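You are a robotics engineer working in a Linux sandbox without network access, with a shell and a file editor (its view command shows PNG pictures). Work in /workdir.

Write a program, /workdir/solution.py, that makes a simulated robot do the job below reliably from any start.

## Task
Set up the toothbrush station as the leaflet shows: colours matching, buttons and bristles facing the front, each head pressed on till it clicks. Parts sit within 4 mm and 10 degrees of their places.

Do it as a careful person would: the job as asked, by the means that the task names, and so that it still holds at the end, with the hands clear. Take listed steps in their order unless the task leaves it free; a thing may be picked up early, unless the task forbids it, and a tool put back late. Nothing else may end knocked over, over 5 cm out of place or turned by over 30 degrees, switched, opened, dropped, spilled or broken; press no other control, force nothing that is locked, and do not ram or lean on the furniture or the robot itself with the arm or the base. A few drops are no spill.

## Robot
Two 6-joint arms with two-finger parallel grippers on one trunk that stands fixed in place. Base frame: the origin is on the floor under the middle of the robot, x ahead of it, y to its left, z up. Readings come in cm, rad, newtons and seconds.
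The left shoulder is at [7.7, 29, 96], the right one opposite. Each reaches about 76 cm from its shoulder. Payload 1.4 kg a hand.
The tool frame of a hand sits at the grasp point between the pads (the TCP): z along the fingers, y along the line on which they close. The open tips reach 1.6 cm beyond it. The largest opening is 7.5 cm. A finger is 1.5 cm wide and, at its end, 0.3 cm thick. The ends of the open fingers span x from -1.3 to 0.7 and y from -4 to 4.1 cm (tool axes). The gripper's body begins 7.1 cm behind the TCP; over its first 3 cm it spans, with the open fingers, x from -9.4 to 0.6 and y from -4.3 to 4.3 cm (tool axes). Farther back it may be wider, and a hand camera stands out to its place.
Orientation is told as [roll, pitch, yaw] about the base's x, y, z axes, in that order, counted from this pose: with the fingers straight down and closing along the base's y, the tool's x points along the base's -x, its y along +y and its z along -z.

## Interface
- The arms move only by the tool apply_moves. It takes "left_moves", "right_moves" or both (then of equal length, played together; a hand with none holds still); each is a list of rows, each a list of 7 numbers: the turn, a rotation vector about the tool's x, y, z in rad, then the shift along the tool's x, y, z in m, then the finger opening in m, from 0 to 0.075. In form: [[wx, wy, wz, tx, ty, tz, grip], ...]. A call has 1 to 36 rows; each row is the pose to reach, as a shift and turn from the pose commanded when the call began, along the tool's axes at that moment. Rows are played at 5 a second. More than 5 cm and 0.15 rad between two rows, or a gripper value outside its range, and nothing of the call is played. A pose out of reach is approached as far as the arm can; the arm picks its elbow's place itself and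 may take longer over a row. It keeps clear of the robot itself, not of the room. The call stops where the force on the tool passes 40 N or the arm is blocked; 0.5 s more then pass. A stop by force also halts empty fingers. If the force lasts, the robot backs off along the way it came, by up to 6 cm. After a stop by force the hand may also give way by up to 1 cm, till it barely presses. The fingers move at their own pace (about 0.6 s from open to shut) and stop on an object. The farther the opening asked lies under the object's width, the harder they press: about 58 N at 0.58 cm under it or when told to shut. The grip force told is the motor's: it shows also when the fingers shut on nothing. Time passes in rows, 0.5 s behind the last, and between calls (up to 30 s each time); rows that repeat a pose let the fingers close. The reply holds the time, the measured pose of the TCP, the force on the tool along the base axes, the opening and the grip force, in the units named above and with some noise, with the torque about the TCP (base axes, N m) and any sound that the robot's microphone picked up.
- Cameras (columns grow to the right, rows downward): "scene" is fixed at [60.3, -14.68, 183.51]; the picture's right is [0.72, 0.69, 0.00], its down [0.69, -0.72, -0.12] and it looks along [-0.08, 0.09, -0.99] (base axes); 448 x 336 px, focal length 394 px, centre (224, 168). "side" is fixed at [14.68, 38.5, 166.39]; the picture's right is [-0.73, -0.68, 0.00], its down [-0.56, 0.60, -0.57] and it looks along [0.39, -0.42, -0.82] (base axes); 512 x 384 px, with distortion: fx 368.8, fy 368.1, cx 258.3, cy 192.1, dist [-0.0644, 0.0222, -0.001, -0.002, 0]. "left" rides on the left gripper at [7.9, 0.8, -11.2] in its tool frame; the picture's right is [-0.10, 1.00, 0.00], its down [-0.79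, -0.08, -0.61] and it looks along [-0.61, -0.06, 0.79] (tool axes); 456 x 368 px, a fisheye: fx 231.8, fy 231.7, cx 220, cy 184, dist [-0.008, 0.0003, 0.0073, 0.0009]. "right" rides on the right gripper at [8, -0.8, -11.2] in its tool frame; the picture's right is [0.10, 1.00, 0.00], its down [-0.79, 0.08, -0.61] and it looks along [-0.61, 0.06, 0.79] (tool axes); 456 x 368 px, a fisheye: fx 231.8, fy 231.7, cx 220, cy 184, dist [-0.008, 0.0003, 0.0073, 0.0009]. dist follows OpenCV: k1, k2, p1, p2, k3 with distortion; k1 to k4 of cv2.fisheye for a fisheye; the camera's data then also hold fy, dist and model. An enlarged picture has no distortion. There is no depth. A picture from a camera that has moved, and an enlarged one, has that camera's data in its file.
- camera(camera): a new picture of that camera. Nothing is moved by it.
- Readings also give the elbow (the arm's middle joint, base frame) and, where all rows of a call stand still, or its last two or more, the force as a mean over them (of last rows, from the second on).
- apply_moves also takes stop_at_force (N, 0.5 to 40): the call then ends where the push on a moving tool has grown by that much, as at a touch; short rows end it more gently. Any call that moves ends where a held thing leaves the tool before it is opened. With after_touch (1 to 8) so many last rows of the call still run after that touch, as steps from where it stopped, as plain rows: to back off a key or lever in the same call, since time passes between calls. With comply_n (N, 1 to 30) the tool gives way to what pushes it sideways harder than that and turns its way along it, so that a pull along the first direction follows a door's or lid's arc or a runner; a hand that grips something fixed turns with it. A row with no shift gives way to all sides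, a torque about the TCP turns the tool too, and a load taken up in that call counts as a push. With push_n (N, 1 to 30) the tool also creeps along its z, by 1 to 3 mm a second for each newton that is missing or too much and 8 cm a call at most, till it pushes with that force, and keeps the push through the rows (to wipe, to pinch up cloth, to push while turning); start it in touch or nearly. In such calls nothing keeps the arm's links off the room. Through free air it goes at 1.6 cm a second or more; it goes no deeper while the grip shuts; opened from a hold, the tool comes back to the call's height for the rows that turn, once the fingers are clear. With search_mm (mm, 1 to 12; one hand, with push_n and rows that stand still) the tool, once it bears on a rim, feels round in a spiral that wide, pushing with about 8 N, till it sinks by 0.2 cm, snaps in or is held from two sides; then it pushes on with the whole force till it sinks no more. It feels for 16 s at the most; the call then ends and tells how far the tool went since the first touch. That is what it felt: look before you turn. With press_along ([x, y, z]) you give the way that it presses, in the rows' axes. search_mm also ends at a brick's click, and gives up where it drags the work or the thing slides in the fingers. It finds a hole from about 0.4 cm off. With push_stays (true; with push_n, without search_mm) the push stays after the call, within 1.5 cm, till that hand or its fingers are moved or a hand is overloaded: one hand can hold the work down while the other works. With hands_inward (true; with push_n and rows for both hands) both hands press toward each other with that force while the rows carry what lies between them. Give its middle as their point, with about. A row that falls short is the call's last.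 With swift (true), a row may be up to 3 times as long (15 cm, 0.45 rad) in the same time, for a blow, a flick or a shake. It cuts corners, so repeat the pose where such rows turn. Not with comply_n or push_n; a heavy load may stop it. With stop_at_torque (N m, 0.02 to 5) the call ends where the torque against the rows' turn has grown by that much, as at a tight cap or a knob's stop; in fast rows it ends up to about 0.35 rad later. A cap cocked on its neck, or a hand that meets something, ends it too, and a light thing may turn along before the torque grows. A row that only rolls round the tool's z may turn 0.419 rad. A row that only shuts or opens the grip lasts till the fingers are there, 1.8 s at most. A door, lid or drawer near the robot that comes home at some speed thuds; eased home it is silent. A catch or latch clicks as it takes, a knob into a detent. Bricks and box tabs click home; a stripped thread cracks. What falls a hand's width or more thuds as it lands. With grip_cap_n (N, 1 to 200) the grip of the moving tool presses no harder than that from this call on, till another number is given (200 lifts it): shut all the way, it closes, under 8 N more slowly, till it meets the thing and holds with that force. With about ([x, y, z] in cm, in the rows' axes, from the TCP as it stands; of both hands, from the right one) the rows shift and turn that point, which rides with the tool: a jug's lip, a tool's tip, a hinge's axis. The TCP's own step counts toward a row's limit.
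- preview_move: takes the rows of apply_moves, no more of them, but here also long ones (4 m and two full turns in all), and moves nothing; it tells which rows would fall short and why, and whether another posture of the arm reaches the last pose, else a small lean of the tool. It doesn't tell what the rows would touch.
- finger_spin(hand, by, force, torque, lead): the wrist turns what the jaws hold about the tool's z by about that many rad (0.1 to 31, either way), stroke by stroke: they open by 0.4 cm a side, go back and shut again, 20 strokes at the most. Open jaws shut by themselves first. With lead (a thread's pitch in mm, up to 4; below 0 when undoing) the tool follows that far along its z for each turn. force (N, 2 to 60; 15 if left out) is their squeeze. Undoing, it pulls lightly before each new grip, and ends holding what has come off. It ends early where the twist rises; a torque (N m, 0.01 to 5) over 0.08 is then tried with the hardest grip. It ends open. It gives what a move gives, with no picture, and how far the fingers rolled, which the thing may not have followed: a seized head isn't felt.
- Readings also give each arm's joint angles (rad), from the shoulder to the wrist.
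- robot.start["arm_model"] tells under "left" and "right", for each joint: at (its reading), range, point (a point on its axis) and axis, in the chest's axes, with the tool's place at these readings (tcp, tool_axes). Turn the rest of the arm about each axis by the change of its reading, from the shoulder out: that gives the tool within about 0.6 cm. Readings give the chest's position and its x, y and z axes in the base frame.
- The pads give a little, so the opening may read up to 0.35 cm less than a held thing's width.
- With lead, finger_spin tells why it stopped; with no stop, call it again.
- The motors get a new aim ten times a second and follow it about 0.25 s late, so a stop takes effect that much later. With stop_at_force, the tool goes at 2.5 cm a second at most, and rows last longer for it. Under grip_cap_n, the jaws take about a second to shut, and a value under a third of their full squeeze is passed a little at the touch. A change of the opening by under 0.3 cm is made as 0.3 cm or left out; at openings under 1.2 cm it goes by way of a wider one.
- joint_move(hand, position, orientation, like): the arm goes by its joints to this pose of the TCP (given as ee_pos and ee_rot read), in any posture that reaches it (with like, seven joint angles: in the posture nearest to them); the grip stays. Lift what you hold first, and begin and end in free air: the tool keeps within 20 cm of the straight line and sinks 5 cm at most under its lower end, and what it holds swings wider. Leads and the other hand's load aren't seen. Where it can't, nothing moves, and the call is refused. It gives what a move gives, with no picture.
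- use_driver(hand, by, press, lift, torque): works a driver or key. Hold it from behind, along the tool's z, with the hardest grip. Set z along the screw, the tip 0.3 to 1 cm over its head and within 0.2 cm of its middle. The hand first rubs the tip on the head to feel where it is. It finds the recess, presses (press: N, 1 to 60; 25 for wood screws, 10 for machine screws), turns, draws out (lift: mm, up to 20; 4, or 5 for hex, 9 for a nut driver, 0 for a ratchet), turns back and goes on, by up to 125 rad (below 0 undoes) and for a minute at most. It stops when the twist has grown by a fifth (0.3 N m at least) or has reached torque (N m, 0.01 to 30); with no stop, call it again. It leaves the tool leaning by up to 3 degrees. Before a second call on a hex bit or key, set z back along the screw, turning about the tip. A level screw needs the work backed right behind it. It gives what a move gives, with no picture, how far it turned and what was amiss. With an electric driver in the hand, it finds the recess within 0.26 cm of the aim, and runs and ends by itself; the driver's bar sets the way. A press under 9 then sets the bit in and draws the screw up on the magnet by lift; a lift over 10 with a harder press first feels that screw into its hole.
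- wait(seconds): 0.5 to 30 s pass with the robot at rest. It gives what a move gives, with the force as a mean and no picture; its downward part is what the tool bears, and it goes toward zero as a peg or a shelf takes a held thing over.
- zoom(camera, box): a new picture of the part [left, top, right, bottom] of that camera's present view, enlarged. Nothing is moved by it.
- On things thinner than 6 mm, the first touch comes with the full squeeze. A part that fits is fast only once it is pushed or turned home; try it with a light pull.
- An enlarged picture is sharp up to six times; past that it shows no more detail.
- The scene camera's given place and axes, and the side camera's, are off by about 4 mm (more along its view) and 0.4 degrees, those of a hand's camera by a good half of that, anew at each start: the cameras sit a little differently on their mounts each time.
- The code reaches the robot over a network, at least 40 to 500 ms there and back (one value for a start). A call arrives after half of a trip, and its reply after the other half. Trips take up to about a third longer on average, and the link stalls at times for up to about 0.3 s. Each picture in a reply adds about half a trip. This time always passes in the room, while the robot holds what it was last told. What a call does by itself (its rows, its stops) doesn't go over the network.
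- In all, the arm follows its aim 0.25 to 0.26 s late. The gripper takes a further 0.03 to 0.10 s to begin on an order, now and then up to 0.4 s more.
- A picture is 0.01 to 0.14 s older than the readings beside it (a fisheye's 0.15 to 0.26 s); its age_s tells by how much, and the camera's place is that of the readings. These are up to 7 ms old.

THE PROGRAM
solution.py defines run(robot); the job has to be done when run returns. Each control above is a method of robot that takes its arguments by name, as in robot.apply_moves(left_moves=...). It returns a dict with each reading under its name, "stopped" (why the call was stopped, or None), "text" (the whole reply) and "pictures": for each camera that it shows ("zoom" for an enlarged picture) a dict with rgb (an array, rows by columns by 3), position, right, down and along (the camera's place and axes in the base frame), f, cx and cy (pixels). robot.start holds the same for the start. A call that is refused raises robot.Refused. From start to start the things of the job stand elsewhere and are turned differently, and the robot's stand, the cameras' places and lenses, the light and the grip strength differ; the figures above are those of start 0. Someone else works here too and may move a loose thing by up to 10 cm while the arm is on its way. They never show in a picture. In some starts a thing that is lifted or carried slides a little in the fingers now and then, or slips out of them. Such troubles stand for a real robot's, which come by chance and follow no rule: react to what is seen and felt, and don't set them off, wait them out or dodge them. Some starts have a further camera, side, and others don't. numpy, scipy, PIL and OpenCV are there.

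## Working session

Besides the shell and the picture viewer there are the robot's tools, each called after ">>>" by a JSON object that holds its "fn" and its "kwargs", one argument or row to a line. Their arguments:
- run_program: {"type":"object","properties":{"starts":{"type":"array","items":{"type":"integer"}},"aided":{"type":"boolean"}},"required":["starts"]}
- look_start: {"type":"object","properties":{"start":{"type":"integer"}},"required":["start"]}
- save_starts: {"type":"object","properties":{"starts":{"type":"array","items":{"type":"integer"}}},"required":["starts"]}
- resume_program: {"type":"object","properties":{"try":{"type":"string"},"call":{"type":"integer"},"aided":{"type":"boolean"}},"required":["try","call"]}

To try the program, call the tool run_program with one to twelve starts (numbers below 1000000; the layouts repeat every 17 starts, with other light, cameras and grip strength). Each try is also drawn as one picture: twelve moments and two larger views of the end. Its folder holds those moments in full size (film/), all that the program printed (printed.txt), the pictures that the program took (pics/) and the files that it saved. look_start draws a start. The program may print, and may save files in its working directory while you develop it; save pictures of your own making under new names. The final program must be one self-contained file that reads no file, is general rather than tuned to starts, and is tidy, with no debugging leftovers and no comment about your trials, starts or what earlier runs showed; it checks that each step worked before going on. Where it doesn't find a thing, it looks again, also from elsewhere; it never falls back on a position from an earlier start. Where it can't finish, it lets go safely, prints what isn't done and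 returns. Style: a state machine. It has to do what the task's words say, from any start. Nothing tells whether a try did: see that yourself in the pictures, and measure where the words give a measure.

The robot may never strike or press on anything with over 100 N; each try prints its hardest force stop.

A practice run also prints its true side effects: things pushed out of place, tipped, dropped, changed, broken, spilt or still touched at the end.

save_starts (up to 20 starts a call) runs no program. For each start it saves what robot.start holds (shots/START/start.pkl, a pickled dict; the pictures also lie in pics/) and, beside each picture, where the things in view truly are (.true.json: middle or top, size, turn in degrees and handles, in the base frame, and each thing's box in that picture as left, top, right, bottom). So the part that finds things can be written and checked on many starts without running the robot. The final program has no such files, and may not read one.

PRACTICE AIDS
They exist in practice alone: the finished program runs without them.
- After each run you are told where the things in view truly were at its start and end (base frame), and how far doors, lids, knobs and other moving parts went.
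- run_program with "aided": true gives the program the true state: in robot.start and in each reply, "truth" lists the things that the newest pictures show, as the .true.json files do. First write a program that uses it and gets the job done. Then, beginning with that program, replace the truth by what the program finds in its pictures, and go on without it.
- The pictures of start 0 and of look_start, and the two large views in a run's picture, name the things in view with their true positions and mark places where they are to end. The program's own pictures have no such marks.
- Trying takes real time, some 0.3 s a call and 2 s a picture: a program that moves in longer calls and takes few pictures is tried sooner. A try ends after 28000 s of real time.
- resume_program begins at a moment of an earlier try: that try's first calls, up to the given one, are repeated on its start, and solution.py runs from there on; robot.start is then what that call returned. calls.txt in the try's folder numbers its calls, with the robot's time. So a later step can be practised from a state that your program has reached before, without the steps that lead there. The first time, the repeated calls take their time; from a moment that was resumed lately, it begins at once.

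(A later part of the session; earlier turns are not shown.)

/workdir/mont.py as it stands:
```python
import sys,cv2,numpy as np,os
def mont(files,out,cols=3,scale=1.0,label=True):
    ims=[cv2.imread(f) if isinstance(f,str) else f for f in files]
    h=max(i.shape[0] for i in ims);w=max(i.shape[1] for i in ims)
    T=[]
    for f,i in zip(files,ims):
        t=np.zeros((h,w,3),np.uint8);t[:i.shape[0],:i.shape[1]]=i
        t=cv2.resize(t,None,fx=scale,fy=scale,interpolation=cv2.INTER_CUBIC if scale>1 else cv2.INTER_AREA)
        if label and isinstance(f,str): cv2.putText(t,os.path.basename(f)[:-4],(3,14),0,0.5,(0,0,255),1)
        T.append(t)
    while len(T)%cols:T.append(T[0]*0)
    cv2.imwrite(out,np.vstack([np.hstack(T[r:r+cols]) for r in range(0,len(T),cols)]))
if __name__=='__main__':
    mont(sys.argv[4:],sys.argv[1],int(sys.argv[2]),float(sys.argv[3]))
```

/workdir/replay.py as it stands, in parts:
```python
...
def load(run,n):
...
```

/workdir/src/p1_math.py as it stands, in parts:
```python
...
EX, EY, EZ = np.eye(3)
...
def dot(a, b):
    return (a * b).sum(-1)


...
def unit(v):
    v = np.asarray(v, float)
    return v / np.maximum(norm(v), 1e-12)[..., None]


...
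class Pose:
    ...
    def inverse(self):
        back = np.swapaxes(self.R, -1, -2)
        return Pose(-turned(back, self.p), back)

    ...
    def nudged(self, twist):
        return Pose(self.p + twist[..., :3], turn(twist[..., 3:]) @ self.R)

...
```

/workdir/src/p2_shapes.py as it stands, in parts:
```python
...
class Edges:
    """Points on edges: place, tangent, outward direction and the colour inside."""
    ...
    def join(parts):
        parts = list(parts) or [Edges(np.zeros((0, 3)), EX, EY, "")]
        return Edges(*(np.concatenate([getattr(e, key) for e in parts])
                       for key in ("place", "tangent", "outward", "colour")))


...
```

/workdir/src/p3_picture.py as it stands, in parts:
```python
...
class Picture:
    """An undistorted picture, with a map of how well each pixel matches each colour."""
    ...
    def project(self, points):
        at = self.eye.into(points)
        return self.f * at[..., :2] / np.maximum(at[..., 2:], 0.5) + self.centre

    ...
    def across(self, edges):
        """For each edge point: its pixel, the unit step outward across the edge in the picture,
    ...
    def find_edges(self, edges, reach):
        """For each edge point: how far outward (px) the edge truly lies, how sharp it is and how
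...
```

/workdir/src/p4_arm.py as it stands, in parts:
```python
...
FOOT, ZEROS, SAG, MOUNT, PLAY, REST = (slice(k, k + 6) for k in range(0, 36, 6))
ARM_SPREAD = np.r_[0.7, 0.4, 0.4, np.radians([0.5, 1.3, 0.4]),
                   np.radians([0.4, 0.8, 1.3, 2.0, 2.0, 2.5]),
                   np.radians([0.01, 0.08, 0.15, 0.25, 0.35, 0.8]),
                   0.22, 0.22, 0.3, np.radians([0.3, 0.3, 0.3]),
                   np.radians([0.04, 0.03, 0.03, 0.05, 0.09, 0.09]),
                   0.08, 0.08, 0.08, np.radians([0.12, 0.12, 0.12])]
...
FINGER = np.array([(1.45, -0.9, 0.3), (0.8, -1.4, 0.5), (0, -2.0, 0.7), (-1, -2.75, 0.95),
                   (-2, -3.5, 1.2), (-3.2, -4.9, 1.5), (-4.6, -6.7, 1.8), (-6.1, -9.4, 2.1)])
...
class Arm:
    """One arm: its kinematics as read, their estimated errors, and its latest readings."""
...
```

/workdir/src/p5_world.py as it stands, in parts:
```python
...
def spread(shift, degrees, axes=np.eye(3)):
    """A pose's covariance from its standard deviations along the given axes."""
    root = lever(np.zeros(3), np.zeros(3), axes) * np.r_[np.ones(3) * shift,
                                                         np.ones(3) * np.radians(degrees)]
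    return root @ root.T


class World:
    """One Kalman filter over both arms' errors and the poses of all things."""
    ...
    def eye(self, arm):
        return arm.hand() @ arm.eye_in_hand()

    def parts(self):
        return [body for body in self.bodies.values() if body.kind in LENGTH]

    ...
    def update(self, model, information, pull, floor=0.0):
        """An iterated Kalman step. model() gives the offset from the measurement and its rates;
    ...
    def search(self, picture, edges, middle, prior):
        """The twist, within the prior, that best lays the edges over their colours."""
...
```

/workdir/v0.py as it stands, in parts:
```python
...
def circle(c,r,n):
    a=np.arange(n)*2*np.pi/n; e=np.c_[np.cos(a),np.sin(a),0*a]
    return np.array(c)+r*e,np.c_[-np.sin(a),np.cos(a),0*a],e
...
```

```bash
cd /workdir; grep -v "^  #\|^      off" runs/017*/log.txt | cut -c1-200 | tail -150
```

```text
v028 #50 r f1109 hand 0.12 0.30 station:1.00/2/30 *ring-y:0.97/5/64 head-p:1.00/1/53 head-y:1.00/1/26 ring-y d[-1.07  0.82 -0.22]
    ring-y True [ 46.99 -19.41  76.26] [-0.02  0.01  1.  ] [-0.77 -0.64 -0.01]
== SEARCH #50 head-t cpu44 real94
v029 #52 r f652 hand 0.11 0.23 board:1.00/1/14 *head-t:0.93/1/112 beaker:0.96/4/80 timer:0.94/1/18 ring-t:0.95/1/21 ring-y:1.00/1/14 head-p:0.84/2/82 head-y:0.84/3/70 head-t d[-1.3  -0.34 -4.86]
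    head-t True [ 40.97 -25.98  78.78] [ 0.03 -0.01  1.  ] [ 1.    0.05 -0.03]
== SEARCH #52 head-p cpu48 real99
v030 #54 r f672 hand 0.17 0.18 board:1.00/1/41 *head-p:0.96/1/94 beaker:0.93/3/29 head-t:0.96/4/55 head-y:0.89/1/98 head-p d[ 1.29 -0.39  5.36]
v031 #56 r f668 hand 0.05 0.10 *head-p:0.93/3/115 beaker:0.93/4/87 timer:0.79/2/29 ring-p:1.00/2/28 ring-y:1.00/2/23 head-t:0.95/2/106 head-y:0.77/1/69 head-p d[-0.02  0.28 -0.25]
    head-p True [ 47.08 -25.94  78.84] [ 0.01 -0.01  1.  ] [ 0.99 -0.12 -0.01]
== SEARCH #56 head-y cpu52 real109
v032 #58 r f699 hand 0.18 0.18 board:0.98/1/48 *head-y:0.97/1/99 head-p:0.93/2/60 head-y d[-0.17 -0.8   3.7 ]
v033 #60 r f668 hand 0.07 0.11 board:1.00/0/13 *head-y:0.95/4/118 timer:0.86/1/42 ring-p:1.00/0/22 head-p:0.89/2/108 head-y d[-0.38  0.74  0.2 ]
    head-y True [ 53.08 -25.88  78.87] [ 0.01 -0.01  1.  ] [ 0.99  0.17 -0.01]
== SEARCH #60 timer cpu55 real117
v034 #62 r f582 hand 0.15 0.14 board:1.00/1/13 *timer:0.79/1/67 ring-p:0.95/1/40 head-y:0.95/2/102 timer d[ 2.7   1.35 -0.44]
    timer True [ 59.52 -21.49  78.12] [0.02 0.01 1.  ] [ 0.68  0.73 -0.02]
== SEARCH #62 beaker cpu56 real119
v035 #64 r f496 hand 0.11 0.45 board:0.96/2/25 *beaker:0.82/3/186 ring-p:0.93/2/14 ring-y:0.92/1/12 head-t:0.92/3/72 head-p:0.90/2/62 head-y:0.94/2/47 beaker d[ -1.76  -1.16 -15.51]
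    beaker True [ 37.92 -32.13  79.42] [-0.02  0.    1.  ] [ 0.81 -0.58  0.01]
== PLAN #64  cpu57 real121
   plan tH left h5.5 p75 y10 None
== FETCH #64 tH cpu62 real126
v036 #67 l f414 hand 0.05 0.16 board:1.00/1/16 *tH:0.96/2/219 pH:0.99/1/118 yH:0.86/2/148 tH d[0.17 0.08 0.07]
v037 #70 l f344 hand 0.09 0.07 *tH:0.84/2/152 pH:0.97/1/93 yH:0.98/1/101 tH d[0.05 0.05 0.03]
v038 #76 l f365 hand 0.22 0.15 board:1.00/2/16 *tH:0.96/2/97 pH:0.94/2/134 yH:0.99/4/123 tH d[-0.73 -1.22 -1.64]
== CARRY #76 tH cpu64 real141
== ALIGN #78 tH cpu67 real154
v039 #79 l f283 hand 0.27 0.40 *station:0.96/3/52 *tH:0.94/1/98 pH:0.97/1/34 tH d[ 0.53 -1.85 -3.51]
v040 #80 r f539 hand 0.14 0.12 *station:1.00/1/127 board:1.00/2/61 *tH:0.88/2/99 pH:0.95/1/73 yH:0.85/1/39 tH d[ 1.65  0.24 -0.13]
v041 #82 l f294 hand 0.12 0.19 *station:0.96/3/56 *tH:0.93/0/105 pH:0.94/1/36 tH d[-0.53  0.24 -1.27]
v042 #83 r f554 hand 0.01 0.05 *station:1.00/1/126 board:1.00/2/65 *tH:0.89/1/103 pH:0.99/1/75 yH:0.85/1/39 tH d[0.17 0.12 0.03]
   misfit [0.12 3.08 0.31 0.11] [ 0.04  1.28 30.79] doubt 0.33 False True
== INSERT #83 tH cpu69 real160
   misfit [0.04 3.43 0.16 0.1 ] [-0.37 -0.17 34.33] doubt 0.72 False True
== ALIGN #93 tH cpu69 real169
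v043 #94 l f286 hand 0.09 0.04 *station:0.86/2/105 *tH:0.94/1/98 pH:0.97/1/36 tH d[-0.13 -0.97 -0.09]
v044 #95 r f541 hand 0.01 0.03 *station:1.00/1/126 board:1.00/1/65 *tH:0.94/1/102 pH:1.00/1/72 yH:0.79/1/39 tH d[-0.25  0.05  0.  ]
   misfit [0.11 3.45 0.19 0.05] [-0.25 -1.04 34.54] doubt 0.29 False True
== INSERT #95 tH cpu70 real172
   misfit [ 0.06 -0.05  0.24  0.03] [-0.02 -0.62 -0.49] doubt 0.70 False True
== RELEASE #109 tH cpu70 real184
v045 #113 l f445 hand 0.08 0.08 *station:0.00/0/0 *tH:0.98/1/213 pH:0.77/1/30 tH d[-0.27 -0.61  0.14]
v046 #114 r f654 hand 0.01 0.01 *station:1.00/1/143 board:1.00/1/52 *tH:0.87/1/107 pH:0.98/0/66 yH:0.96/1/56 tH d[0.7  0.23 0.22]
   misfit [0.06 0.04 0.08 0.63] [ 0.51 -0.33  0.39] doubt 0.51 False True
== PLAN #114  cpu71 real188
   plan pH left h5.5 p75 y10 None
== FETCH #114 pH cpu72 real190
v047 #118 l f409 hand 0.10 0.23 station:0.68/1/28 board:1.00/1/18 *pH:1.00/2/219 pH d[-0.03  0.08 -0.02]
v048 #121 l f370 hand 0.07 0.06 station:0.62/1/16 *pH:0.86/2/182 pH d[ 0.   -0.01 -0.  ]
v049 #127 l f374 hand 0.06 0.15 station:0.74/2/34 board:1.00/1/14 *pH:0.94/2/125 pH d[-1.16 -0.38 -0.8 ]
== CARRY #127 pH cpu77 real208
== ALIGN #129 pH cpu82 real223
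v050 #130 l f292 hand 0.14 0.07 *station:0.93/2/148 *pH:0.97/1/116 tH:0.85/1/135 pH d[ 2.1  -0.14 -0.4 ]
v051 #131 r f541 hand 0.11 0.10 *station:1.00/1/136 board:1.00/1/65 *pH:0.90/1/107 yH:0.84/0/37 pH d[-0.03  0.01 -0.06]
   misfit [0.24 3.19 0.94 0.09] [ 0.56  2.39 31.89] doubt 0.42 False True
== INSERT #131 pH cpu83 real226
   misfit [ 0.08 -0.05  0.37  0.05] [ 0.17 -0.81 -0.5 ] doubt 0.75 False True
== RELEASE #145 pH cpu83 real235
v052 #149 l f437 hand 0.06 0.03 *station:0.00/0/0 *pH:0.99/1/207 tH:0.91/1/139 pH d[ 0.39 -0.43  0.3 ]
v053 #150 r f645 hand 0.03 0.04 *station:1.00/1/155 board:1.00/1/64 *pH:0.95/1/104 tH:0.90/1/59 yH:0.90/1/52 pH d[0.26 0.08 0.01]
   misfit [0.07 0.03 0.02 0.06] [ 0.63 -0.32  0.32] doubt 0.49 False True
== PLAN #150  cpu84 real239
   plan yH left h5.7 p75 y10 None
== FETCH #150 yH cpu85 real240
v054 #153 l f424 hand 0.13 0.13 board:1.00/1/20 *yH:0.99/1/223 yH d[ 0.06 -0.02 -0.  ]
v055 #156 l f364 hand 0.18 0.08 board:0.92/2/12 *yH:0.95/3/189 yH d[-0.06  0.03  0.  ]
v056 #162 l f389 hand 0.03 0.10 board:1.00/1/16 *yH:0.93/1/151 yH d[-0.38 -0.15  0.22]
== CARRY #162 yH cpu88 real254
== ALIGN #164 yH cpu93 real266
v057 #165 l f302 hand 0.12 0.10 *station:0.88/2/125 *yH:0.98/1/122 tH:1.00/1/56 pH:0.85/1/139 yH d[ 1.41  0.01 -0.57]
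v058 #166 r f542 hand 0.11 0.09 *station:1.00/1/129 board:1.00/1/68 *yH:0.87/1/112 tH:0.21/1/29 pH:0.61/0/18 yH d[-0.1  -0.   -0.08]
   misfit [0.22 3.15 1.13 0.05] [ 0.72  2.18 31.45] doubt 0.43 False True
== INSERT #166 yH cpu94 real268
   misfit [ 0.06 -0.07  0.22  0.03] [-0.21 -0.61 -0.65] doubt 0.74 False True
== RELEASE #180 yH cpu94 real277
v059 #184 l f451 hand 0.04 0.04 *station:0.00/0/0 *yH:0.98/1/208 tH:1.00/1/48 pH:1.00/1/133 yH d[ 0.04 -0.59  0.36]
v060 #185 r f647 hand 0.02 0.03 *station:1.00/0/152 board:1.00/0/75 *yH:0.97/1/104 tH:0.64/0/53 pH:0.97/1/65 yH d[0.2  0.06 0.  ]
   misfit [0.06 0.04 0.04 0.03] [ 0.25 -0.58  0.36] doubt 0.48 False True
== SEARCH #185 tH cpu95 real282
v061 #188 l f405 hand 0.17 0.05 station:0.96/2/97 board:1.00/1/17 *tH:0.90/0/167 pH:0.92/2/142 yH:0.89/1/97 tH d[0.62 0.03 0.19]
    tH True [46.45  9.41 84.66] [-0. -0.  1.] [ 1. -0.  0.]
== PLAN #188  cpu98 real287
   plan ring-t left h1.3 p40 y20 None
== FETCH #188 ring-t cpu99 real289
v062 #190 l f1500 hand 0.28 0.24 *ring-t:0.92/3/59 ring-y:0.96/2/27 head-p:0.84/2/44 head-y:0.96/2/24 ring-t d[-0.13  0.05  0.17]
v063 #193 l f1349 hand 0.15 0.18 board:1.00/0/13 *ring-t:0.54/2/57 head-p:0.90/3/61 head-y:0.80/3/54 ring-t d[-0.01 -0.11 -0.14]
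v064 #198 l f1512 hand 0.28 0.28 *ring-t:0.70/3/37 ring-y:0.95/4/20 head-p:0.94/2/18 head-y:1.00/1/46 ring-t d[-0.12  0.61 -1.1 ]
== CARRY #198 ring-t cpu101 real299
== ALIGN #200 ring-t cpu101 real305
v065 #201 l f795 hand 0.14 0.09 *tH:0.95/2/102 *ring-t:0.79/1/38 pH:1.00/1/17 ring-t d[-0.07 -1.12  0.45] tH d[ 0.15  0.11 -0.21]
v066 #202 r f1145 hand 0.16 0.09 *tH:0.95/1/61 *ring-t:0.00/0/0 pH:0.97/1/66 yH:0.93/1/44 ring-t d[-0.22  0.03  0.11] tH d[-0.42 -0.01  0.15]
v067 #204 l f869 hand 0.05 0.04 *tH:0.93/1/112 *ring-t:0.82/0/38 pH:1.00/0/14 ring-t d[-0.14 -0.18  0.14] tH d[ 0.03  0.06 -0.01]
v068 #205 r f1240 hand 0.04 0.03 *tH:0.96/1/71 *ring-t:0.00/0/0 pH:0.96/1/68 yH:0.94/0/49 ring-t d[-0.02  0.01 -0.01] tH d[-0.02  0.01 -0.01]
   misfit [0.14 3.83 0.25 0.  ] [ 1.1   0.95 38.32] doubt 1.11 False True
== INSERT #205 ring-t cpu103 real310
   misfit [0.27 4.   0.94 0.  ] [-2.56  1.18 40.04] doubt 1.38 False True
== ALIGN #216 ring-t cpu103 real320
v069 #217 l f878 hand 0.04 0.06 *tH:0.95/1/111 *ring-t:0.79/0/38 ring-t d[-0.23 -0.02 -0.28] tH d[0.33 0.06 0.  ]
v070 #218 r f1209 hand 0.02 0.03 *tH:0.96/1/69 *ring-t:0.00/0/0 pH:0.94/1/68 yH:0.96/0/50 ring-t d[-0.2   0.14 -0.12] tH d[-0.41  0.1  -0.02]
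   misfit [0.3  4.01 1.04 0.  ] [-2.6   1.71 40.07] doubt 1.10 False True
== INSERT #218 ring-t cpu104 real322
   misfit [0.29 3.94 0.68 0.  ] [-2.16  1.99 39.38] doubt 1.38 False True
== ALIGN #234 ring-t cpu104 real334
v071 #235 l f878 hand 0.04 0.04 *tH:0.95/1/112 *ring-t:0.79/0/38 ring-t d[ 0.   -0.27 -0.28] tH d[0.02 0.35 0.  ]
v072 #236 r f1209 hand 0.02 0.03 *tH:0.97/1/68 *ring-t:0.00/0/0 pH:0.95/1/62 yH:0.96/0/51 ring-t d[-0.24  0.2  -0.11] tH d[-0.45  0.17 -0.01]
   misfit [0.24 3.98 0.67 0.  ] [-1.71  1.82 39.79] doubt 1.08 False True
== INSERT #236 ring-t cpu105 real337
   misfit [0.12 3.92 0.44 0.  ] [ 1.04  0.67 39.23] doubt 1.35 False True
== ALIGN #251 ring-t cpu105 real349
v073 #252 l f862 hand 0.05 0.06 *tH:0.96/1/112 *ring-t:0.82/0/38 ring-t d[-0.17 -0.41 -0.27] tH d[ 0.14  0.49 -0.  ]
v074 #253 r f1248 hand 0.01 0.01 *tH:0.92/1/73 *ring-t:0.00/0/0 pH:0.95/0/65 yH:0.96/0/47 ring-t d[-0.1   0.08 -0.06] tH d[-0.19  0.08 -0.02]
   misfit [0.07 3.94 0.58 0.  ] [ 0.66  0.07 39.43] doubt 1.04 False True
== INSERT #253 ring-t cpu106 real351
   misfit [0.24 3.96 0.35 0.  ] [-2.4   0.66 39.56] doubt 1.33 False True
== ALIGN #264 ring-t cpu106 real360
v075 #265 l f879 hand 0.06 0.05 *tH:0.96/1/108 *ring-t:0.79/0/38 ring-t d[0.11 0.49 0.41] tH d[ 0.06 -0.55 -0.  ]
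v076 #266 r f1231 hand 0.01 0.01 *tH:0.97/0/68 *ring-t:0.00/0/0 pH:0.94/0/68 yH:0.96/0/47 ring-t d[0.01 0.1  0.01] tH d[ 0.06  0.14 -0.01]
   misfit [0.3  4.04 0.48 0.  ] [-2.35  1.96 40.43] doubt 1.03 False True
== INSERT #266 ring-t cpu107 real362
   misfit [0.34 3.97 0.43 0.  ] [-1.05  3.27 39.67] doubt 1.32 False True
== ALIGN #277 ring-t cpu107 real371
v077 #278 l f868 hand 0.09 0.09 *tH:0.95/2/110 *ring-t:0.79/0/38 ring-t d[-0.33 -0.62 -0.53] tH d[ 0.23  0.73 -0.  ]
v078 #279 r f1209 hand 0.01 0.01 *tH:0.96/1/69 *ring-t:0.00/0/0 pH:0.94/1/69 yH:0.94/1/49 ring-t d[-0.17  0.09 -0.09] tH d[-0.35  0.05 -0.02]
   misfit [0.26 3.99 0.49 0.  ] [-1.5   2.22 39.88] doubt 1.01 False True
== INSERT #279 ring-t cpu108 real373
   misfit [0.13 3.96 0.74 0.  ] [-1.31  0.25 39.62] doubt 1.29 False True
== STAGE #290 ring-t cpu108 real382
!!!! SETBACK there is no place for the ring for the teal handle
== RECOVER #290 ring-t cpu108 real382
== CARRY #293 ring-t cpu108 real385
== STAGE #293 ring-t cpu108 real385
!!!! SETBACK there is no place for the ring for the teal handle
== RECOVER #293 ring-t cpu108 real385
== CARRY #296 ring-t cpu108 real387
== STAGE #296 ring-t cpu108 real387
!!!! SETBACK there is no place for the ring for the teal handle
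== RECOVER #296 ring-t cpu108 real388
== CARRY #298 ring-t cpu108 real389
== STAGE #298 ring-t cpu108 real389
!!!! SETBACK there is no place for the ring for the teal handle
== RECOVER #298 ring-t cpu109 real389
== CARRY #300 ring-t cpu109 real391
== STAGE #300 ring-t cpu109 real391
!!!! SETBACK there is no place for the ring for the teal handle
== RECOVER #300 ring-t cpu109 real391
== CARRY #302 ring-t cpu109 real392
== STAGE #302 ring-t cpu109 real392
!!!! SETBACK there is no place for the ring for the teal handle
== FINISH #302  cpu109 real392
real 397.2514543533325 cpu 108.791210179
```

View /workdir/runs/017_start9/film.png

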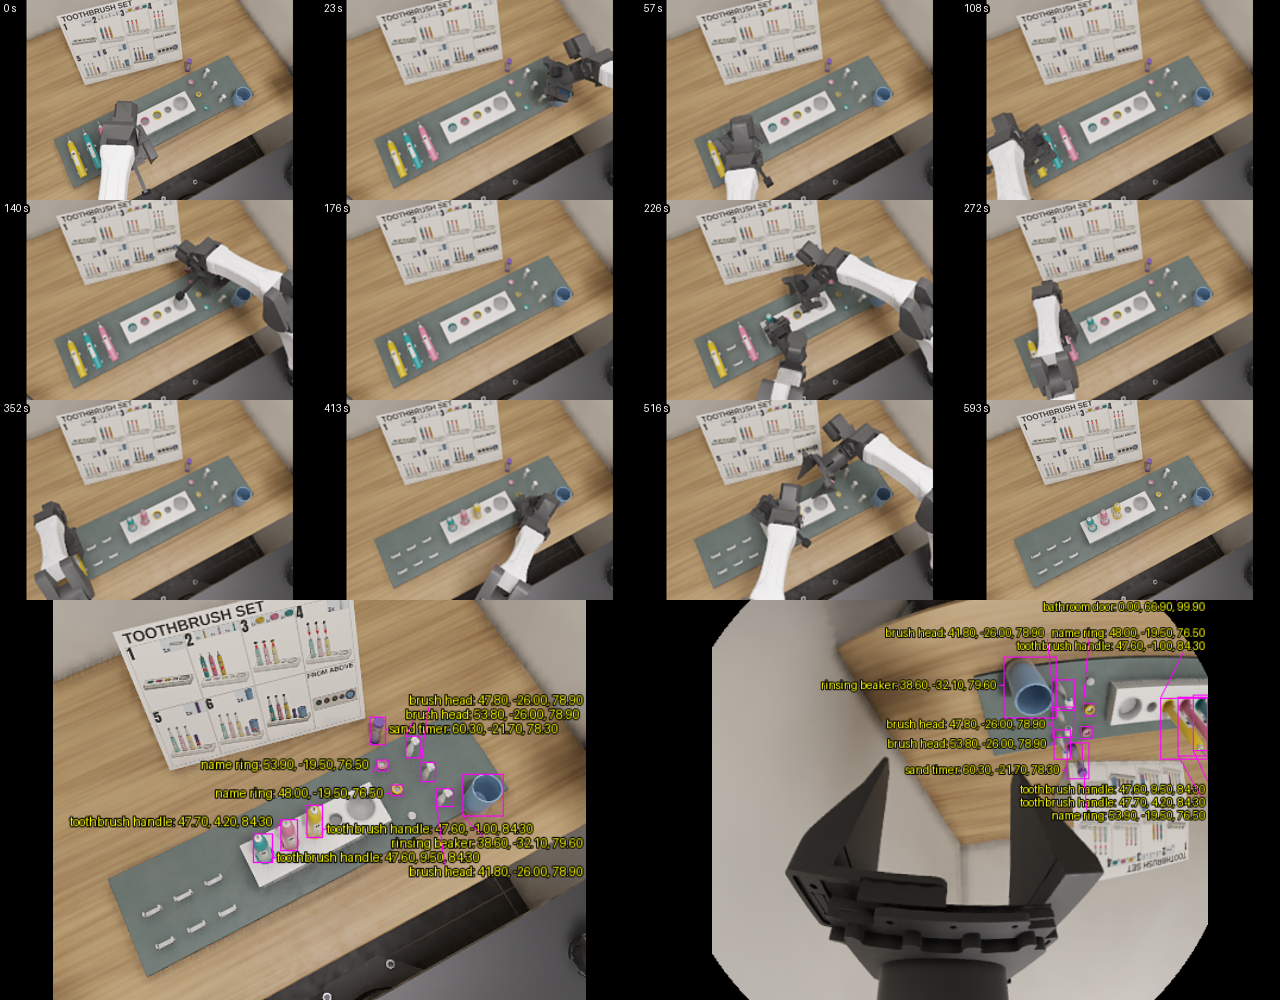

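```bash
cd /workdir; awk '/== INSERT #83/,/== RELEASE #109/' runs/017*/log.txt | cut -c1-200; awk '/== INSERT #205/,/== INSERT #236/' runs/017*/log.txt | cut -c1-200; python3 mont.py tmp/m.png 3 0.7 runs/017*/v063.jpg runs/017*/v064.jpg runs/017*/v067.jpg runs/017*/v068.jpg runs/017*/v077.jpg runs/017*/v078.jpg
```

```text
== INSERT #83 tH cpu69 real160
  #84 t215 l n2 d0.38 g0.00  [46.54  8.88 86.02] F [-0.3  0.4  0.2] op 2.5 33.5  
      off [-0.57  0.1  -0.13] rot [-0.14 -0.07  0.07]
  #85 t216 l n2 d0.24 g0.00  [46.63  8.97 85.68] F [-1.4 -0.6  0.7] op 2.5 33.9  
      off [ 0.16  1.2  -1.39] rot [ 0.02  0.11 -0.06]
  #86 t217 l n2 d0.14 g0.00  [46.63  8.77 85.61] F [-0.9 -1.2  0.8] op 2.5 33.8  
      off [ 0.63 -1.   -0.05] rot [-0.14 -0.22 -0.15]
  #87 t218 l n2 d0.65 g0.00  [46.61  8.87 85.43] F [-0.1  0.   0.4] op 2.5 33.9  
      off [0.11 0.18 0.2 ] rot [-0.03  0.07  0.12]
  #88 t219 l n2 d0.32 g0.00  [46.57  8.93 85.24] F [-0.5  0.3  0.9] op 2.5 32.9  
      off [-0.27  0.98  0.14] rot [ 0.21  0.1  -0.03]
  #89 t221 l n2 d0.16 g0.00  [46.6   8.86 85.03] F [-0.2  0.6  0.6] op 2.5 33.5  
      off [0.06 0.17 0.05] rot [ 0.07  0.11 -0.01]
  #90 t222 l n2 d0.22 g0.00  [46.65  8.88 84.89] F [ 0.   0.3 -0.3] op 2.5 33.5  
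      off [0.85 0.2  0.65] rot [-0.09 -0.14 -0.05]
  #91 t223 l n2 d0.29 g0.00  [46.62  9.   84.73] F [-3.2  0.9  3. ] op 2.5 33.7  
      off [1.07 1.44 2.14] rot [-0.04 -0.55  0.58]
  #92 t224 l n2 d0.41 g0.00  [46.62  8.99 84.68] F [-6.   2.1  5.7] op 2.5 33.4  
      off [1.32 1.23 4.68] rot [-0.16 -0.74  0.82]
  #93 t226 l n7 d2.23 g0.00  [46.57  8.84 86.53] F [ 0.2 -1.1 -2.6] op 2.5 33.4  
   misfit [0.04 3.43 0.16 0.1 ] [-0.37 -0.17 34.33] doubt 0.72 False True
== ALIGN #93 tH cpu69 real169
v043 #94 l f286 hand 0.09 0.04 *station:0.86/2/105 *tH:0.94/1/98 pH:0.97/1/36 tH d[-0.13 -0.97 -0.09]
v044 #95 r f541 hand 0.01 0.03 *station:1.00/1/126 board:1.00/1/65 *tH:0.94/1/102 pH:1.00/1/72 yH:0.79/1/39 tH d[-0.25  0.05  0.  ]
   misfit [0.11 3.45 0.19 0.05] [-0.25 -1.04 34.54] doubt 0.29 False True
== INSERT #95 tH cpu70 real172
  #96 t229 l n2 d0.49 g0.00  [46.6   8.9  85.99] F [-0.7 -0.2  0. ] op 2.5 33.9  
      off [-0.51 -0.32 -0.1 ] rot [0.22 0.16 0.09]
  #97 t230 l n2 d0.20 g0.00  [46.67  8.93 85.82] F [ 0.1  0.  -0.1] op 2.5 33.2  
      off [ 0.44 -0.1   0.19] rot [ 0.05 -0.02  0.07]
  #98 t232 l n2 d0.21 g0.00  [46.63  8.94 85.52] F [-1.5 -0.5 -0.2] op 2.5 33.5  
      off [-0.09  0.13 -0.79] rot [0.11 0.11 0.18]
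  #99 t233 l n2 d0.17 g0.00  [46.68  8.98 85.47] F [-0.7  0.   0.8] op 2.5 33.4  
      off [0.59 0.5  0.71] rot [ 0.04 -0.03  0.14]
  #100 t234 l n2 d0.19 g0.00  [46.65  8.83 85.31] F [-0.1 -0.2  0.2] op 2.5 33.1  
      off [ 0.41 -1.17  0.36] rot [-0.19 -0.12 -0.16]
  #101 t235 l n2 d0.33 g0.00  [46.6   8.95 85.12] F [-0.3  0.2  0. ] op 2.5 33.3  
      off [-0.3   0.24  0.49] rot [-0.01  0.08 -0.01]
  #102 t236 l n2 d0.19 g0.00  [46.6   8.97 84.89] F [ 0.2 -0.1  0.2] op 2.5 33.9  
      off [-0.3   0.5   0.19] rot [ 0.03  0.09 -0.02]
  #103 t238 l n2 d0.30 g0.00  [46.54  8.92 84.54] F [-0.5 -0.2  0.4] op 2.5 33.5  
      off [-0.86  0.08 -0.31] rot [ 0.05  0.1  -0.13]
  #104 t239 l n2 d0.30 g0.00  [46.58  8.91 84.25] F [-2.   0.6  0.3] op 2.5 32.8  
      off [-0.43  0.06 -0.19] rot [ 0.09  0.11 -0.02]
  #105 t240 l n2 d0.30 g0.00  [46.56  8.91 83.97] F [-1.1  1.1  0.4] op 2.5 32.7  
      off [-0.44  0.05  0.01] rot [ 0.06 -0.04 -0.02]
  #106 t241 l n2 d0.36 g0.00  [46.59  8.98 83.71] F [-0.2  0.4  0.6] op 2.5 33.8  
      off [-0.1   0.75  0.41] rot [ 0.   -0.05 -0.01]
  #107 t242 l n2 d0.27 g0.00  [46.53  8.89 83.28] F [-0.7  0.3  0.7] op 2.5 33.3  
      off [-0.63 -0.08 -0.89] rot [-0.   -0.06 -0.06]
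  #108 t244 l n2 d0.31 g0.00  [46.56  8.93 83.09] F [ 0.3 -0.4 -0.2] op 2.5 33.6  
      off [-0.1   0.2   0.22] rot [-0.14 -0.25  0.07]
  #109 t245 l n2 d0.53 g0.00  [46.58  8.85 83.05] F [-0.3 -0.3 -0.2] op 2.5 33.8  
      off [-0.02 -0.62  0.51] rot [-0.19 -0.14  0.03]
   misfit [ 0.06 -0.05  0.24  0.03] [-0.02 -0.62 -0.49] doubt 0.70 False True
== RELEASE #109 tH cpu70 real184
== INSERT #205 ring-t cpu103 real310
  #206 t446 l n8 d2.00 g0.00  [47.03  8.34 93.48] F [0.5 0.5 1.4] op 2.02 14.3  
  #207 t447 l n2 d0.22 g0.00  [47.09  8.44 93.21] F [-0.4 -0.4  0.5] op 2.02 14.3  
      off [ 0.21  0.67 -0.44] rot [-0.18  0.1   0.14]
  #208 t448 l n2 d0.15 g0.00  [47.08  8.27 92.99] F [-0.1  0.   0.4] op 2.02 14.8  
      off [ 0.27 -0.98 -0.7 ] rot [-0.23 -0.2  -0.07]
  #209 t449 l n2 d0.64 g0.00  [47.    8.48 92.77] F [ 1.  -0.6  0.5] op 2.02 13.9  
      off [-0.68  1.2  -0.8 ] rot [0.06 0.26 0.12]
  #210 t450 l n2 d0.56 g0.00  [47.02  8.29 92.63] F [0.1 0.9 0.2] op 2.02 14.8  
      off [-0.38 -0.67 -0.25] rot [-0.01  0.07 -0.04]
  #211 t452 l n2 d0.24 g0.00  [47.11  8.32 92.43] F [0.3 0.1 1.4] op 2.02 14.4  
      off [ 0.54 -0.37 -0.01] rot [-0.08  0.03 -0.  ]
  #212 t453 l n2 d0.08 g0.00  [47.09  8.29 92.36] F [0.  0.4 0.7] op 2.02 14.1  
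      off [ 0.36 -0.67  1.27] rot [-0.12  0.01 -0.1 ]
  #213 t454 l n2 d0.44 g0.00  [47.27  8.48 92.2 ] F [0.2 0.2 3. ] op 2.02 14.3  
      off [2.42 1.39 1.69] rot [ 0.4  -0.91  0.28]
  #214 t455 l n2 d0.73 g0.00  [47.2   8.45 92.12] F [ 0.3 -0.5  5.1] op 2.02 14.3  
      off [1.7  1.1  2.89] rot [ 0.4  -0.77  0.19]
  #215 t456 l n2 d0.53 g0.00  [47.42  8.6  92.09] F [-1.   0.5  6.3] op 2.02 14.0  
      off [3.98 2.63 5.34] rot [ 0.52 -1.17  0.45]
  #216 t460 l n12 d4.44 g0.00  [46.84  8.5  95.65] F [-0.7  0.4 -1. ] op 2.02 14.0  
   misfit [0.27 4.   0.94 0.  ] [-2.56  1.18 40.04] doubt 1.38 False True
== ALIGN #216 ring-t cpu103 real320
v069 #217 l f878 hand 0.04 0.06 *tH:0.95/1/111 *ring-t:0.79/0/38 ring-t d[-0.23 -0.02 -0.28] tH d[0.33 0.06 0.  ]
v070 #218 r f1209 hand 0.02 0.03 *tH:0.96/1/69 *ring-t:0.00/0/0 pH:0.94/1/68 yH:0.96/0/50 ring-t d[-0.2   0.14 -0.12] tH d[-0.41  0.1  -0.02]
   misfit [0.3  4.01 1.04 0.  ] [-2.6   1.71 40.07] doubt 1.10 False True
== INSERT #218 ring-t cpu104 real322
  #219 t464 l n8 d2.41 g0.00  [47.16  8.34 93.63] F [0.1 0.4 2.2] op 2.02 14.1  
  #220 t465 l n2 d0.28 g0.00  [47.06  8.36 93.36] F [ 0.1 -0.5  0.3] op 2.02 14.6  
      off [-0.15 -0.11  0.72] rot [-0.13  0.13  0.03]
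  #221 t466 l n2 d0.23 g0.00  [47.01  8.38 93.1 ] F [0.9 0.  0. ] op 2.02 14.1  
      off [-0.63  0.11  0.12] rot [-0.13  0.13 -0.03]
  #222 t467 l n2 d0.21 g0.00  [47.1   8.41 92.94] F [ 0.1 -0.7  0.6] op 2.02 14.5  
      off [0.32 0.43 0.5 ] rot [-0.21 -0.06  0.09]
  #223 t468 l n2 d0.22 g0.00  [46.97  8.29 92.54] F [-0.1 -0.3  1.4] op 2.02 14.7  
      off [-0.91 -0.68 -1.5 ] rot [-0.14 -0.02 -0.11]
  #224 t470 l n2 d1.18 g0.00  [46.88  8.5  93.3 ] F [-0.1  0.6 -0.3] op 2.02 15.3  
      off [-2.03  1.41 -1.77] rot [0.3  0.54 0.  ]
  #225 t471 l n2 d0.56 g0.00  [47.01  8.32 93.39] F [-0.7  0.8  0.1] op 2.02 14.9  
      off [-0.54 -0.41  1.04] rot [ 0.1  -0.   -0.15]
  #226 t472 l n2 d0.45 g0.00  [47.08  8.25 93.09] F [-0.7  0.   0.4] op 2.02 14.5  
      off [ 0.13 -1.01  0.08] rot [0.19 0.18 0.07]
  #227 t473 l n2 d0.12 g0.00  [47.03  8.36 92.81] F [ 1.7 -2.  -0.1] op 2.02 13.8  
      off [-0.27  0.04 -0.77] rot [-0.1  -0.15  0.02]
  #228 t475 l n2 d0.56 g0.00  [47.09  8.4  92.61] F [-1.6  2.3 -0.9] op 2.02 14.4  
      off [ 0.31  0.5  -0.74] rot [ 0.07 -0.03  0.04]
  #229 t476 l n2 d0.29 g0.00  [47.1   8.33 92.53] F [0.1 0.9 0.4] op 2.02 14.3  
      off [ 0.4  -0.21  1.19] rot [-0.09  0.06 -0.02]
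  #230 t477 l n2 d0.22 g0.00  [47.06  8.28 92.25] F [-0.1 -0.7  1. ] op 2.02 14.4  
      off [ 0.08 -0.61  0.4 ] rot [ 0.08 -0.04 -0.07]
  #231 t478 l n2 d0.29 g0.00  [47.38  8.42 92.19] F [-0.1 -1.   4. ] op 2.02 14.3  
      off [3.48 0.81 1.75] rot [ 0.08 -0.87  0.27]
  #232 t479 l n2 d0.70 g0.00  [47.27  8.53 92.12] F [ 0.5 -1.3  7.9] op 2.02 14.3  
      off [2.48 2.05 3.12] rot [ 0.68 -1.1   0.3 ]
  #233 t481 l n2 d0.36 g0.00  [47.35  8.55 92.06] F [-1.4  0.6  5.3] op 2.02 14.2  
      off [3.28 2.26 4.77] rot [ 0.68 -1.1   0.36]
  #234 t484 l n12 d4.47 g0.00  [46.87  8.57 95.61] F [ 0.7 -1.2 -1.1] op 2.02 14.5  
   misfit [0.29 3.94 0.68 0.  ] [-2.16  1.99 39.38] doubt 1.38 False True
== ALIGN #234 ring-t cpu104 real334
v071 #235 l f878 hand 0.04 0.04 *tH:0.95/1/112 *ring-t:0.79/0/38 ring-t d[ 0.   -0.27 -0.28] tH d[0.02 0.35 0.  ]
v072 #236 r f1209 hand 0.02 0.03 *tH:0.97/1/68 *ring-t:0.00/0/0 pH:0.95/1/62 yH:0.96/0/51 ring-t d[-0.24  0.2  -0.11] tH d[-0.45  0.17 -0.01]
   misfit [0.24 3.98 0.67 0.  ] [-1.71  1.82 39.79] doubt 1.08 False True
== INSERT #236 ring-t cpu105 real337
```

View /workdir/tmp/m.png

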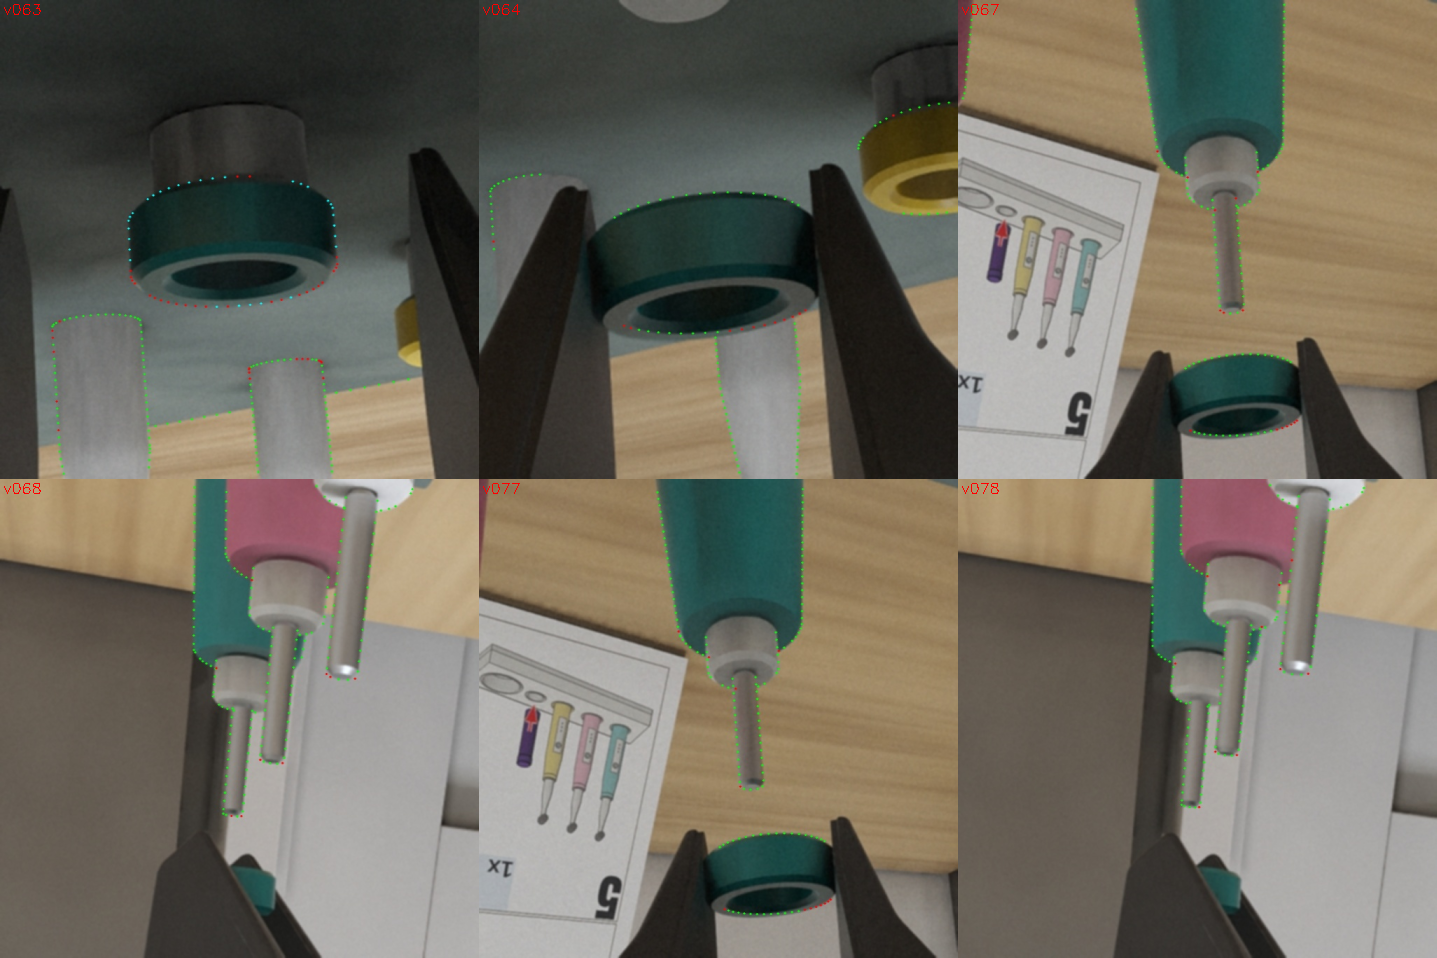

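```bash
cd /workdir; ls shots; cat lib.py; cat ed.py; cat > g1.py <<'EOF'
from lib import *
import pickle,sys
def pin(d,f=900,size=(640,300),c=(320,60)):
    K=np.array([[d['f'],0,d['cx']-.5],[0,d.get('fy',d['f']),d['cy']-.5],[0,0,1]])
    P=np.array([[f,0,c[0]-.5],[0,f,c[1]-.5],[0,0,1]])
    m=cv2.fisheye.initUndistortRectifyMap(K,np.array(d['dist']),np.eye(3),P,size,cv2.CV_32FC1)
    e=dict(d); e.update(rgb=cv2.remap(d['rgb'],m[0],m[1],cv2.INTER_CUBIC),f=f,cx=c[0],cy=c[1]); return e
if __name__=='__main__':
    ims=[]
    for n in sys.argv[1:]:
        s=pickle.load(open('shots/%s/start.pkl'%n,'rb')); row=[]
        for side in('left','right'):
            a=Arm(s,side); e=pin(s['pictures'][side],900,(700,420),(350,200)); p=Picture(e); p.eye=a.mount
            im=np.uint8(255*(e['rgb'][:,:,::-1]/255)**.6).copy()
            for sg in(-1,1):
                o=a.opening/2
                pts=[(0.7,sg*(o+t),z) for z,b,t in FINGER[::-1]]+[(0.7,sg*(o+.3),1.6),(.7,sg*o,1.6),(-.9,sg*o,1.6)]+[(b,sg*o,z) for z,b,t in FINGER]
                for u in p.project(np.array(pts)): cv2.circle(im,tuple(np.int32(u*16)),24,(0,0,255),-1,cv2.LINE_AA,4)
            row.append(im)
        ims.append(np.hstack(row))
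    cv2.imwrite('tmp/m.png',np.vstack(ims))
EOF
python3 g1.py 0 1 2
```

```text
0
1
10
11
12
13
14
15
16
2
3
4
5
6
7
8
9
import glob,pickle
for f in sorted(glob.glob('/workdir/src/p*.py')): exec(compile(open(f).read(),f,'exec'),globals())
np.set_printoptions(precision=2,suppress=True,linewidth=200)
from mont import mont
def overlay(pic,matches,k=1.5):
    im=cv2.resize(np.uint8(np.clip(pic.rgb[:,:,::-1]*255,0,255)),None,fx=k,fy=k,interpolation=cv2.INTER_CUBIC)
    for m in matches:
        if len(m.edges)==0: continue
        for u,g in zip(m.px if hasattr(m,'px') else pic.project(m.edges.place),m.good):
            cv2.circle(im,tuple(np.round(((u+.5)*k-.5)*16).astype(int)),14,((0,255,0) if m.ok else (255,255,0)) if g else (0,0,255),-1,cv2.LINE_AA,4)
    return im
def sub(f,a,b):
    import glob
    f=glob.glob('/workdir/src/%s*.py'%f)[0] if len(f)==2 else f
    s=open(f).read(); assert s.count(a)==1,(f,s.count(a),a); open(f,'w').write(s.replace(a,b))
```

View /workdir/tmp/m.png

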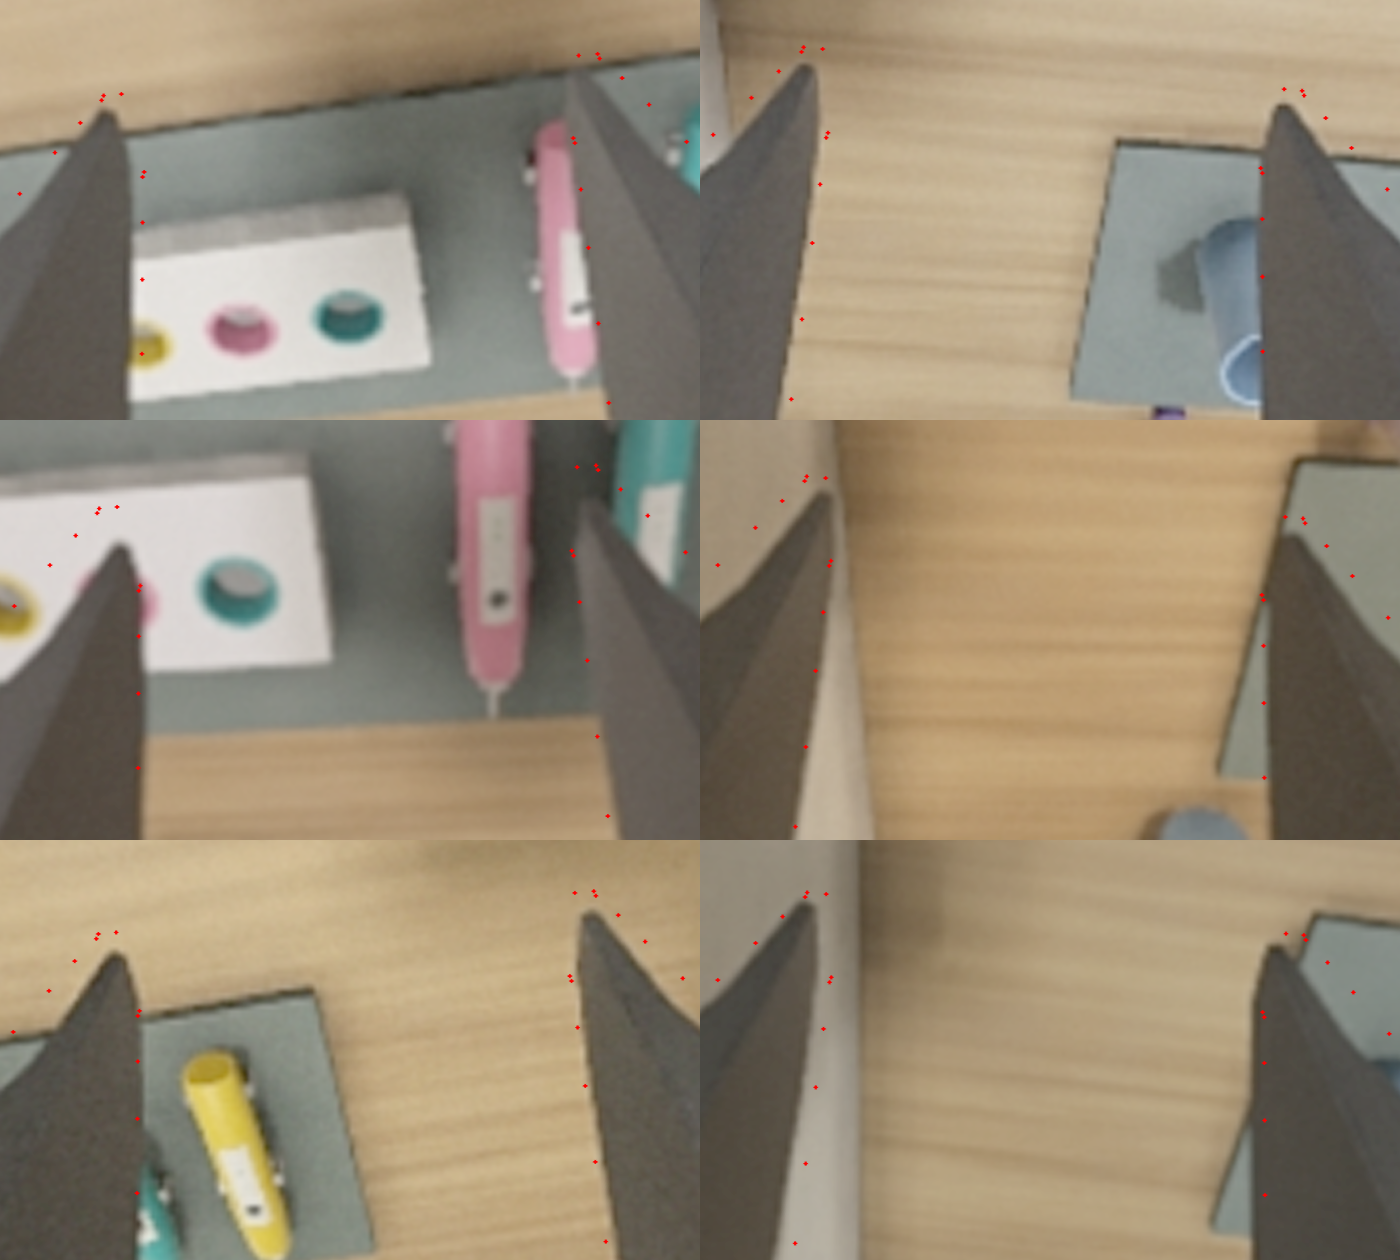

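```bash
cd /workdir; cat > g2.py <<'EOF'
from g1 import *
from scipy.optimize import least_squares
def outline(P): 
    ta,xb,tb,xd,xe=P
    return np.array([(0.6,ta,-1.0),(xb,tb,1.6),(xb,0,1.6),(xd,0,1.6),(xe,0,-1.0)])
OUT=[EY,unit(EZ+EX),-EY,-EY]
def edges(P,o,N=(14,2,6,12)):
    V=outline(P); parts=[]
    for sg in(-1,1):
        m=np.array([1,sg,1])
        for k in range(4):
            a,b=(V[k]+o/2*EY)*m,(V[k+1]+o/2*EY)*m
            parts.append(Edges(a+((np.arange(N[k])+.7)/(N[k]+.4))[:,None]*(b-a),unit(b-a),OUT[k]*m,'any'))
    return Edges.join(parts)
P=np.array([.95,.35,.25,-.8,-2.75]); data=[]
for n in range(17):
    s=pickle.load(open('shots/%s/start.pkl'%n,'rb'))
    for side in('left','right'):
        a=Arm(s,side); e=pin(s['pictures'][side],450,(350,210),(175,100)); p=Picture(e); data.append([a,p,np.zeros(6)])
W=World({}); S=ARM_SPREAD[MOUNT]
for a,p,x in data:
    p.eye=a.mount; E=edges(P,7.5)
    tw=W.search(p,E,np.zeros(3),spread(.3,.3)); x[:3]=-tw[:3]
for it in range(5):
    obs=[]
    for a,p,x in data:
        p.eye=a.mount.nudged(x); E=edges(P,7.5); off,sharp,fits,bl,rate=p.find_edges(E,4 if it<2 else 3); at,nrm,_=p.across(E)
        obs.append((at+off[:,None]*nrm,nrm,sharp))
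    def res(v):
        r=[]
        E=edges(v[:5],7.5)
        for i,((a,p,_),(u,nrm,sh)) in enumerate(zip(data,obs)):
            x=v[5+6*i:11+6*i]; p.eye=a.mount.nudged(x); e=dot(p.project(E.place)-u,nrm)*sh/.7
            r+=[e/np.sqrt(np.sqrt(1+e**2)),x/S]
        return np.concatenate(r+[(v[:5]-[.95,.35,.25,-.8,-2.75])/.5])
    v=least_squares(res,np.r_[P,np.concatenate([d[2] for d in data])],max_nfev=6).x; P=v[:5]
    for i,d in enumerate(data): d[2]=v[5+6*i:11+6*i]
    print(P,np.sqrt(np.mean(res(v)**2)))
T=np.array([ (a.mount.nudged(x)@a.mount.inverse()).p for a,p,x in data]); print(T.mean(0),T.std(0),T[::2].mean(0),T[1::2].mean(0))
ims=[]
for a,p,x in data[:16]:
    p.eye=a.mount.nudged(x); im=cv2.resize(np.uint8(255*np.clip(p.rgb[:,:,::-1],0,1)**.6),None,fx=1.2,fy=1.2)
    for u in p.project(edges(P,7.5).place): cv2.circle(im,tuple(np.int32(((u+.5)*1.2-.5)*16)),12,(0,0,255),-1,cv2.LINE_AA,4)
    ims.append(im)
cv2.imwrite('tmp/m.png',np.vstack([np.hstack(ims[k:k+4]) for k in range(0,16,4)]))
EOF
time python3 g2.py
```

```text
[ 0.91  0.47  0.22 -0.69 -2.71] 0.805903843511818
[ 0.86  0.54  0.24 -0.62 -2.64] 0.8095878827870124
[ 0.73  0.54  0.27 -0.64 -2.65] 0.6777923437335992
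[ 0.69  0.53  0.28 -0.65 -2.67] 0.5560288822925219
[ 0.68  0.52  0.28 -0.65 -2.67] 0.5408276212665859
[-0.02 -0.    0.06] [0.2  0.15 0.22] [0.03 0.   0.05] [-0.08 -0.01  0.07]
real	0m20.305s
user	0m26.934s
sys	0m0.561s
```

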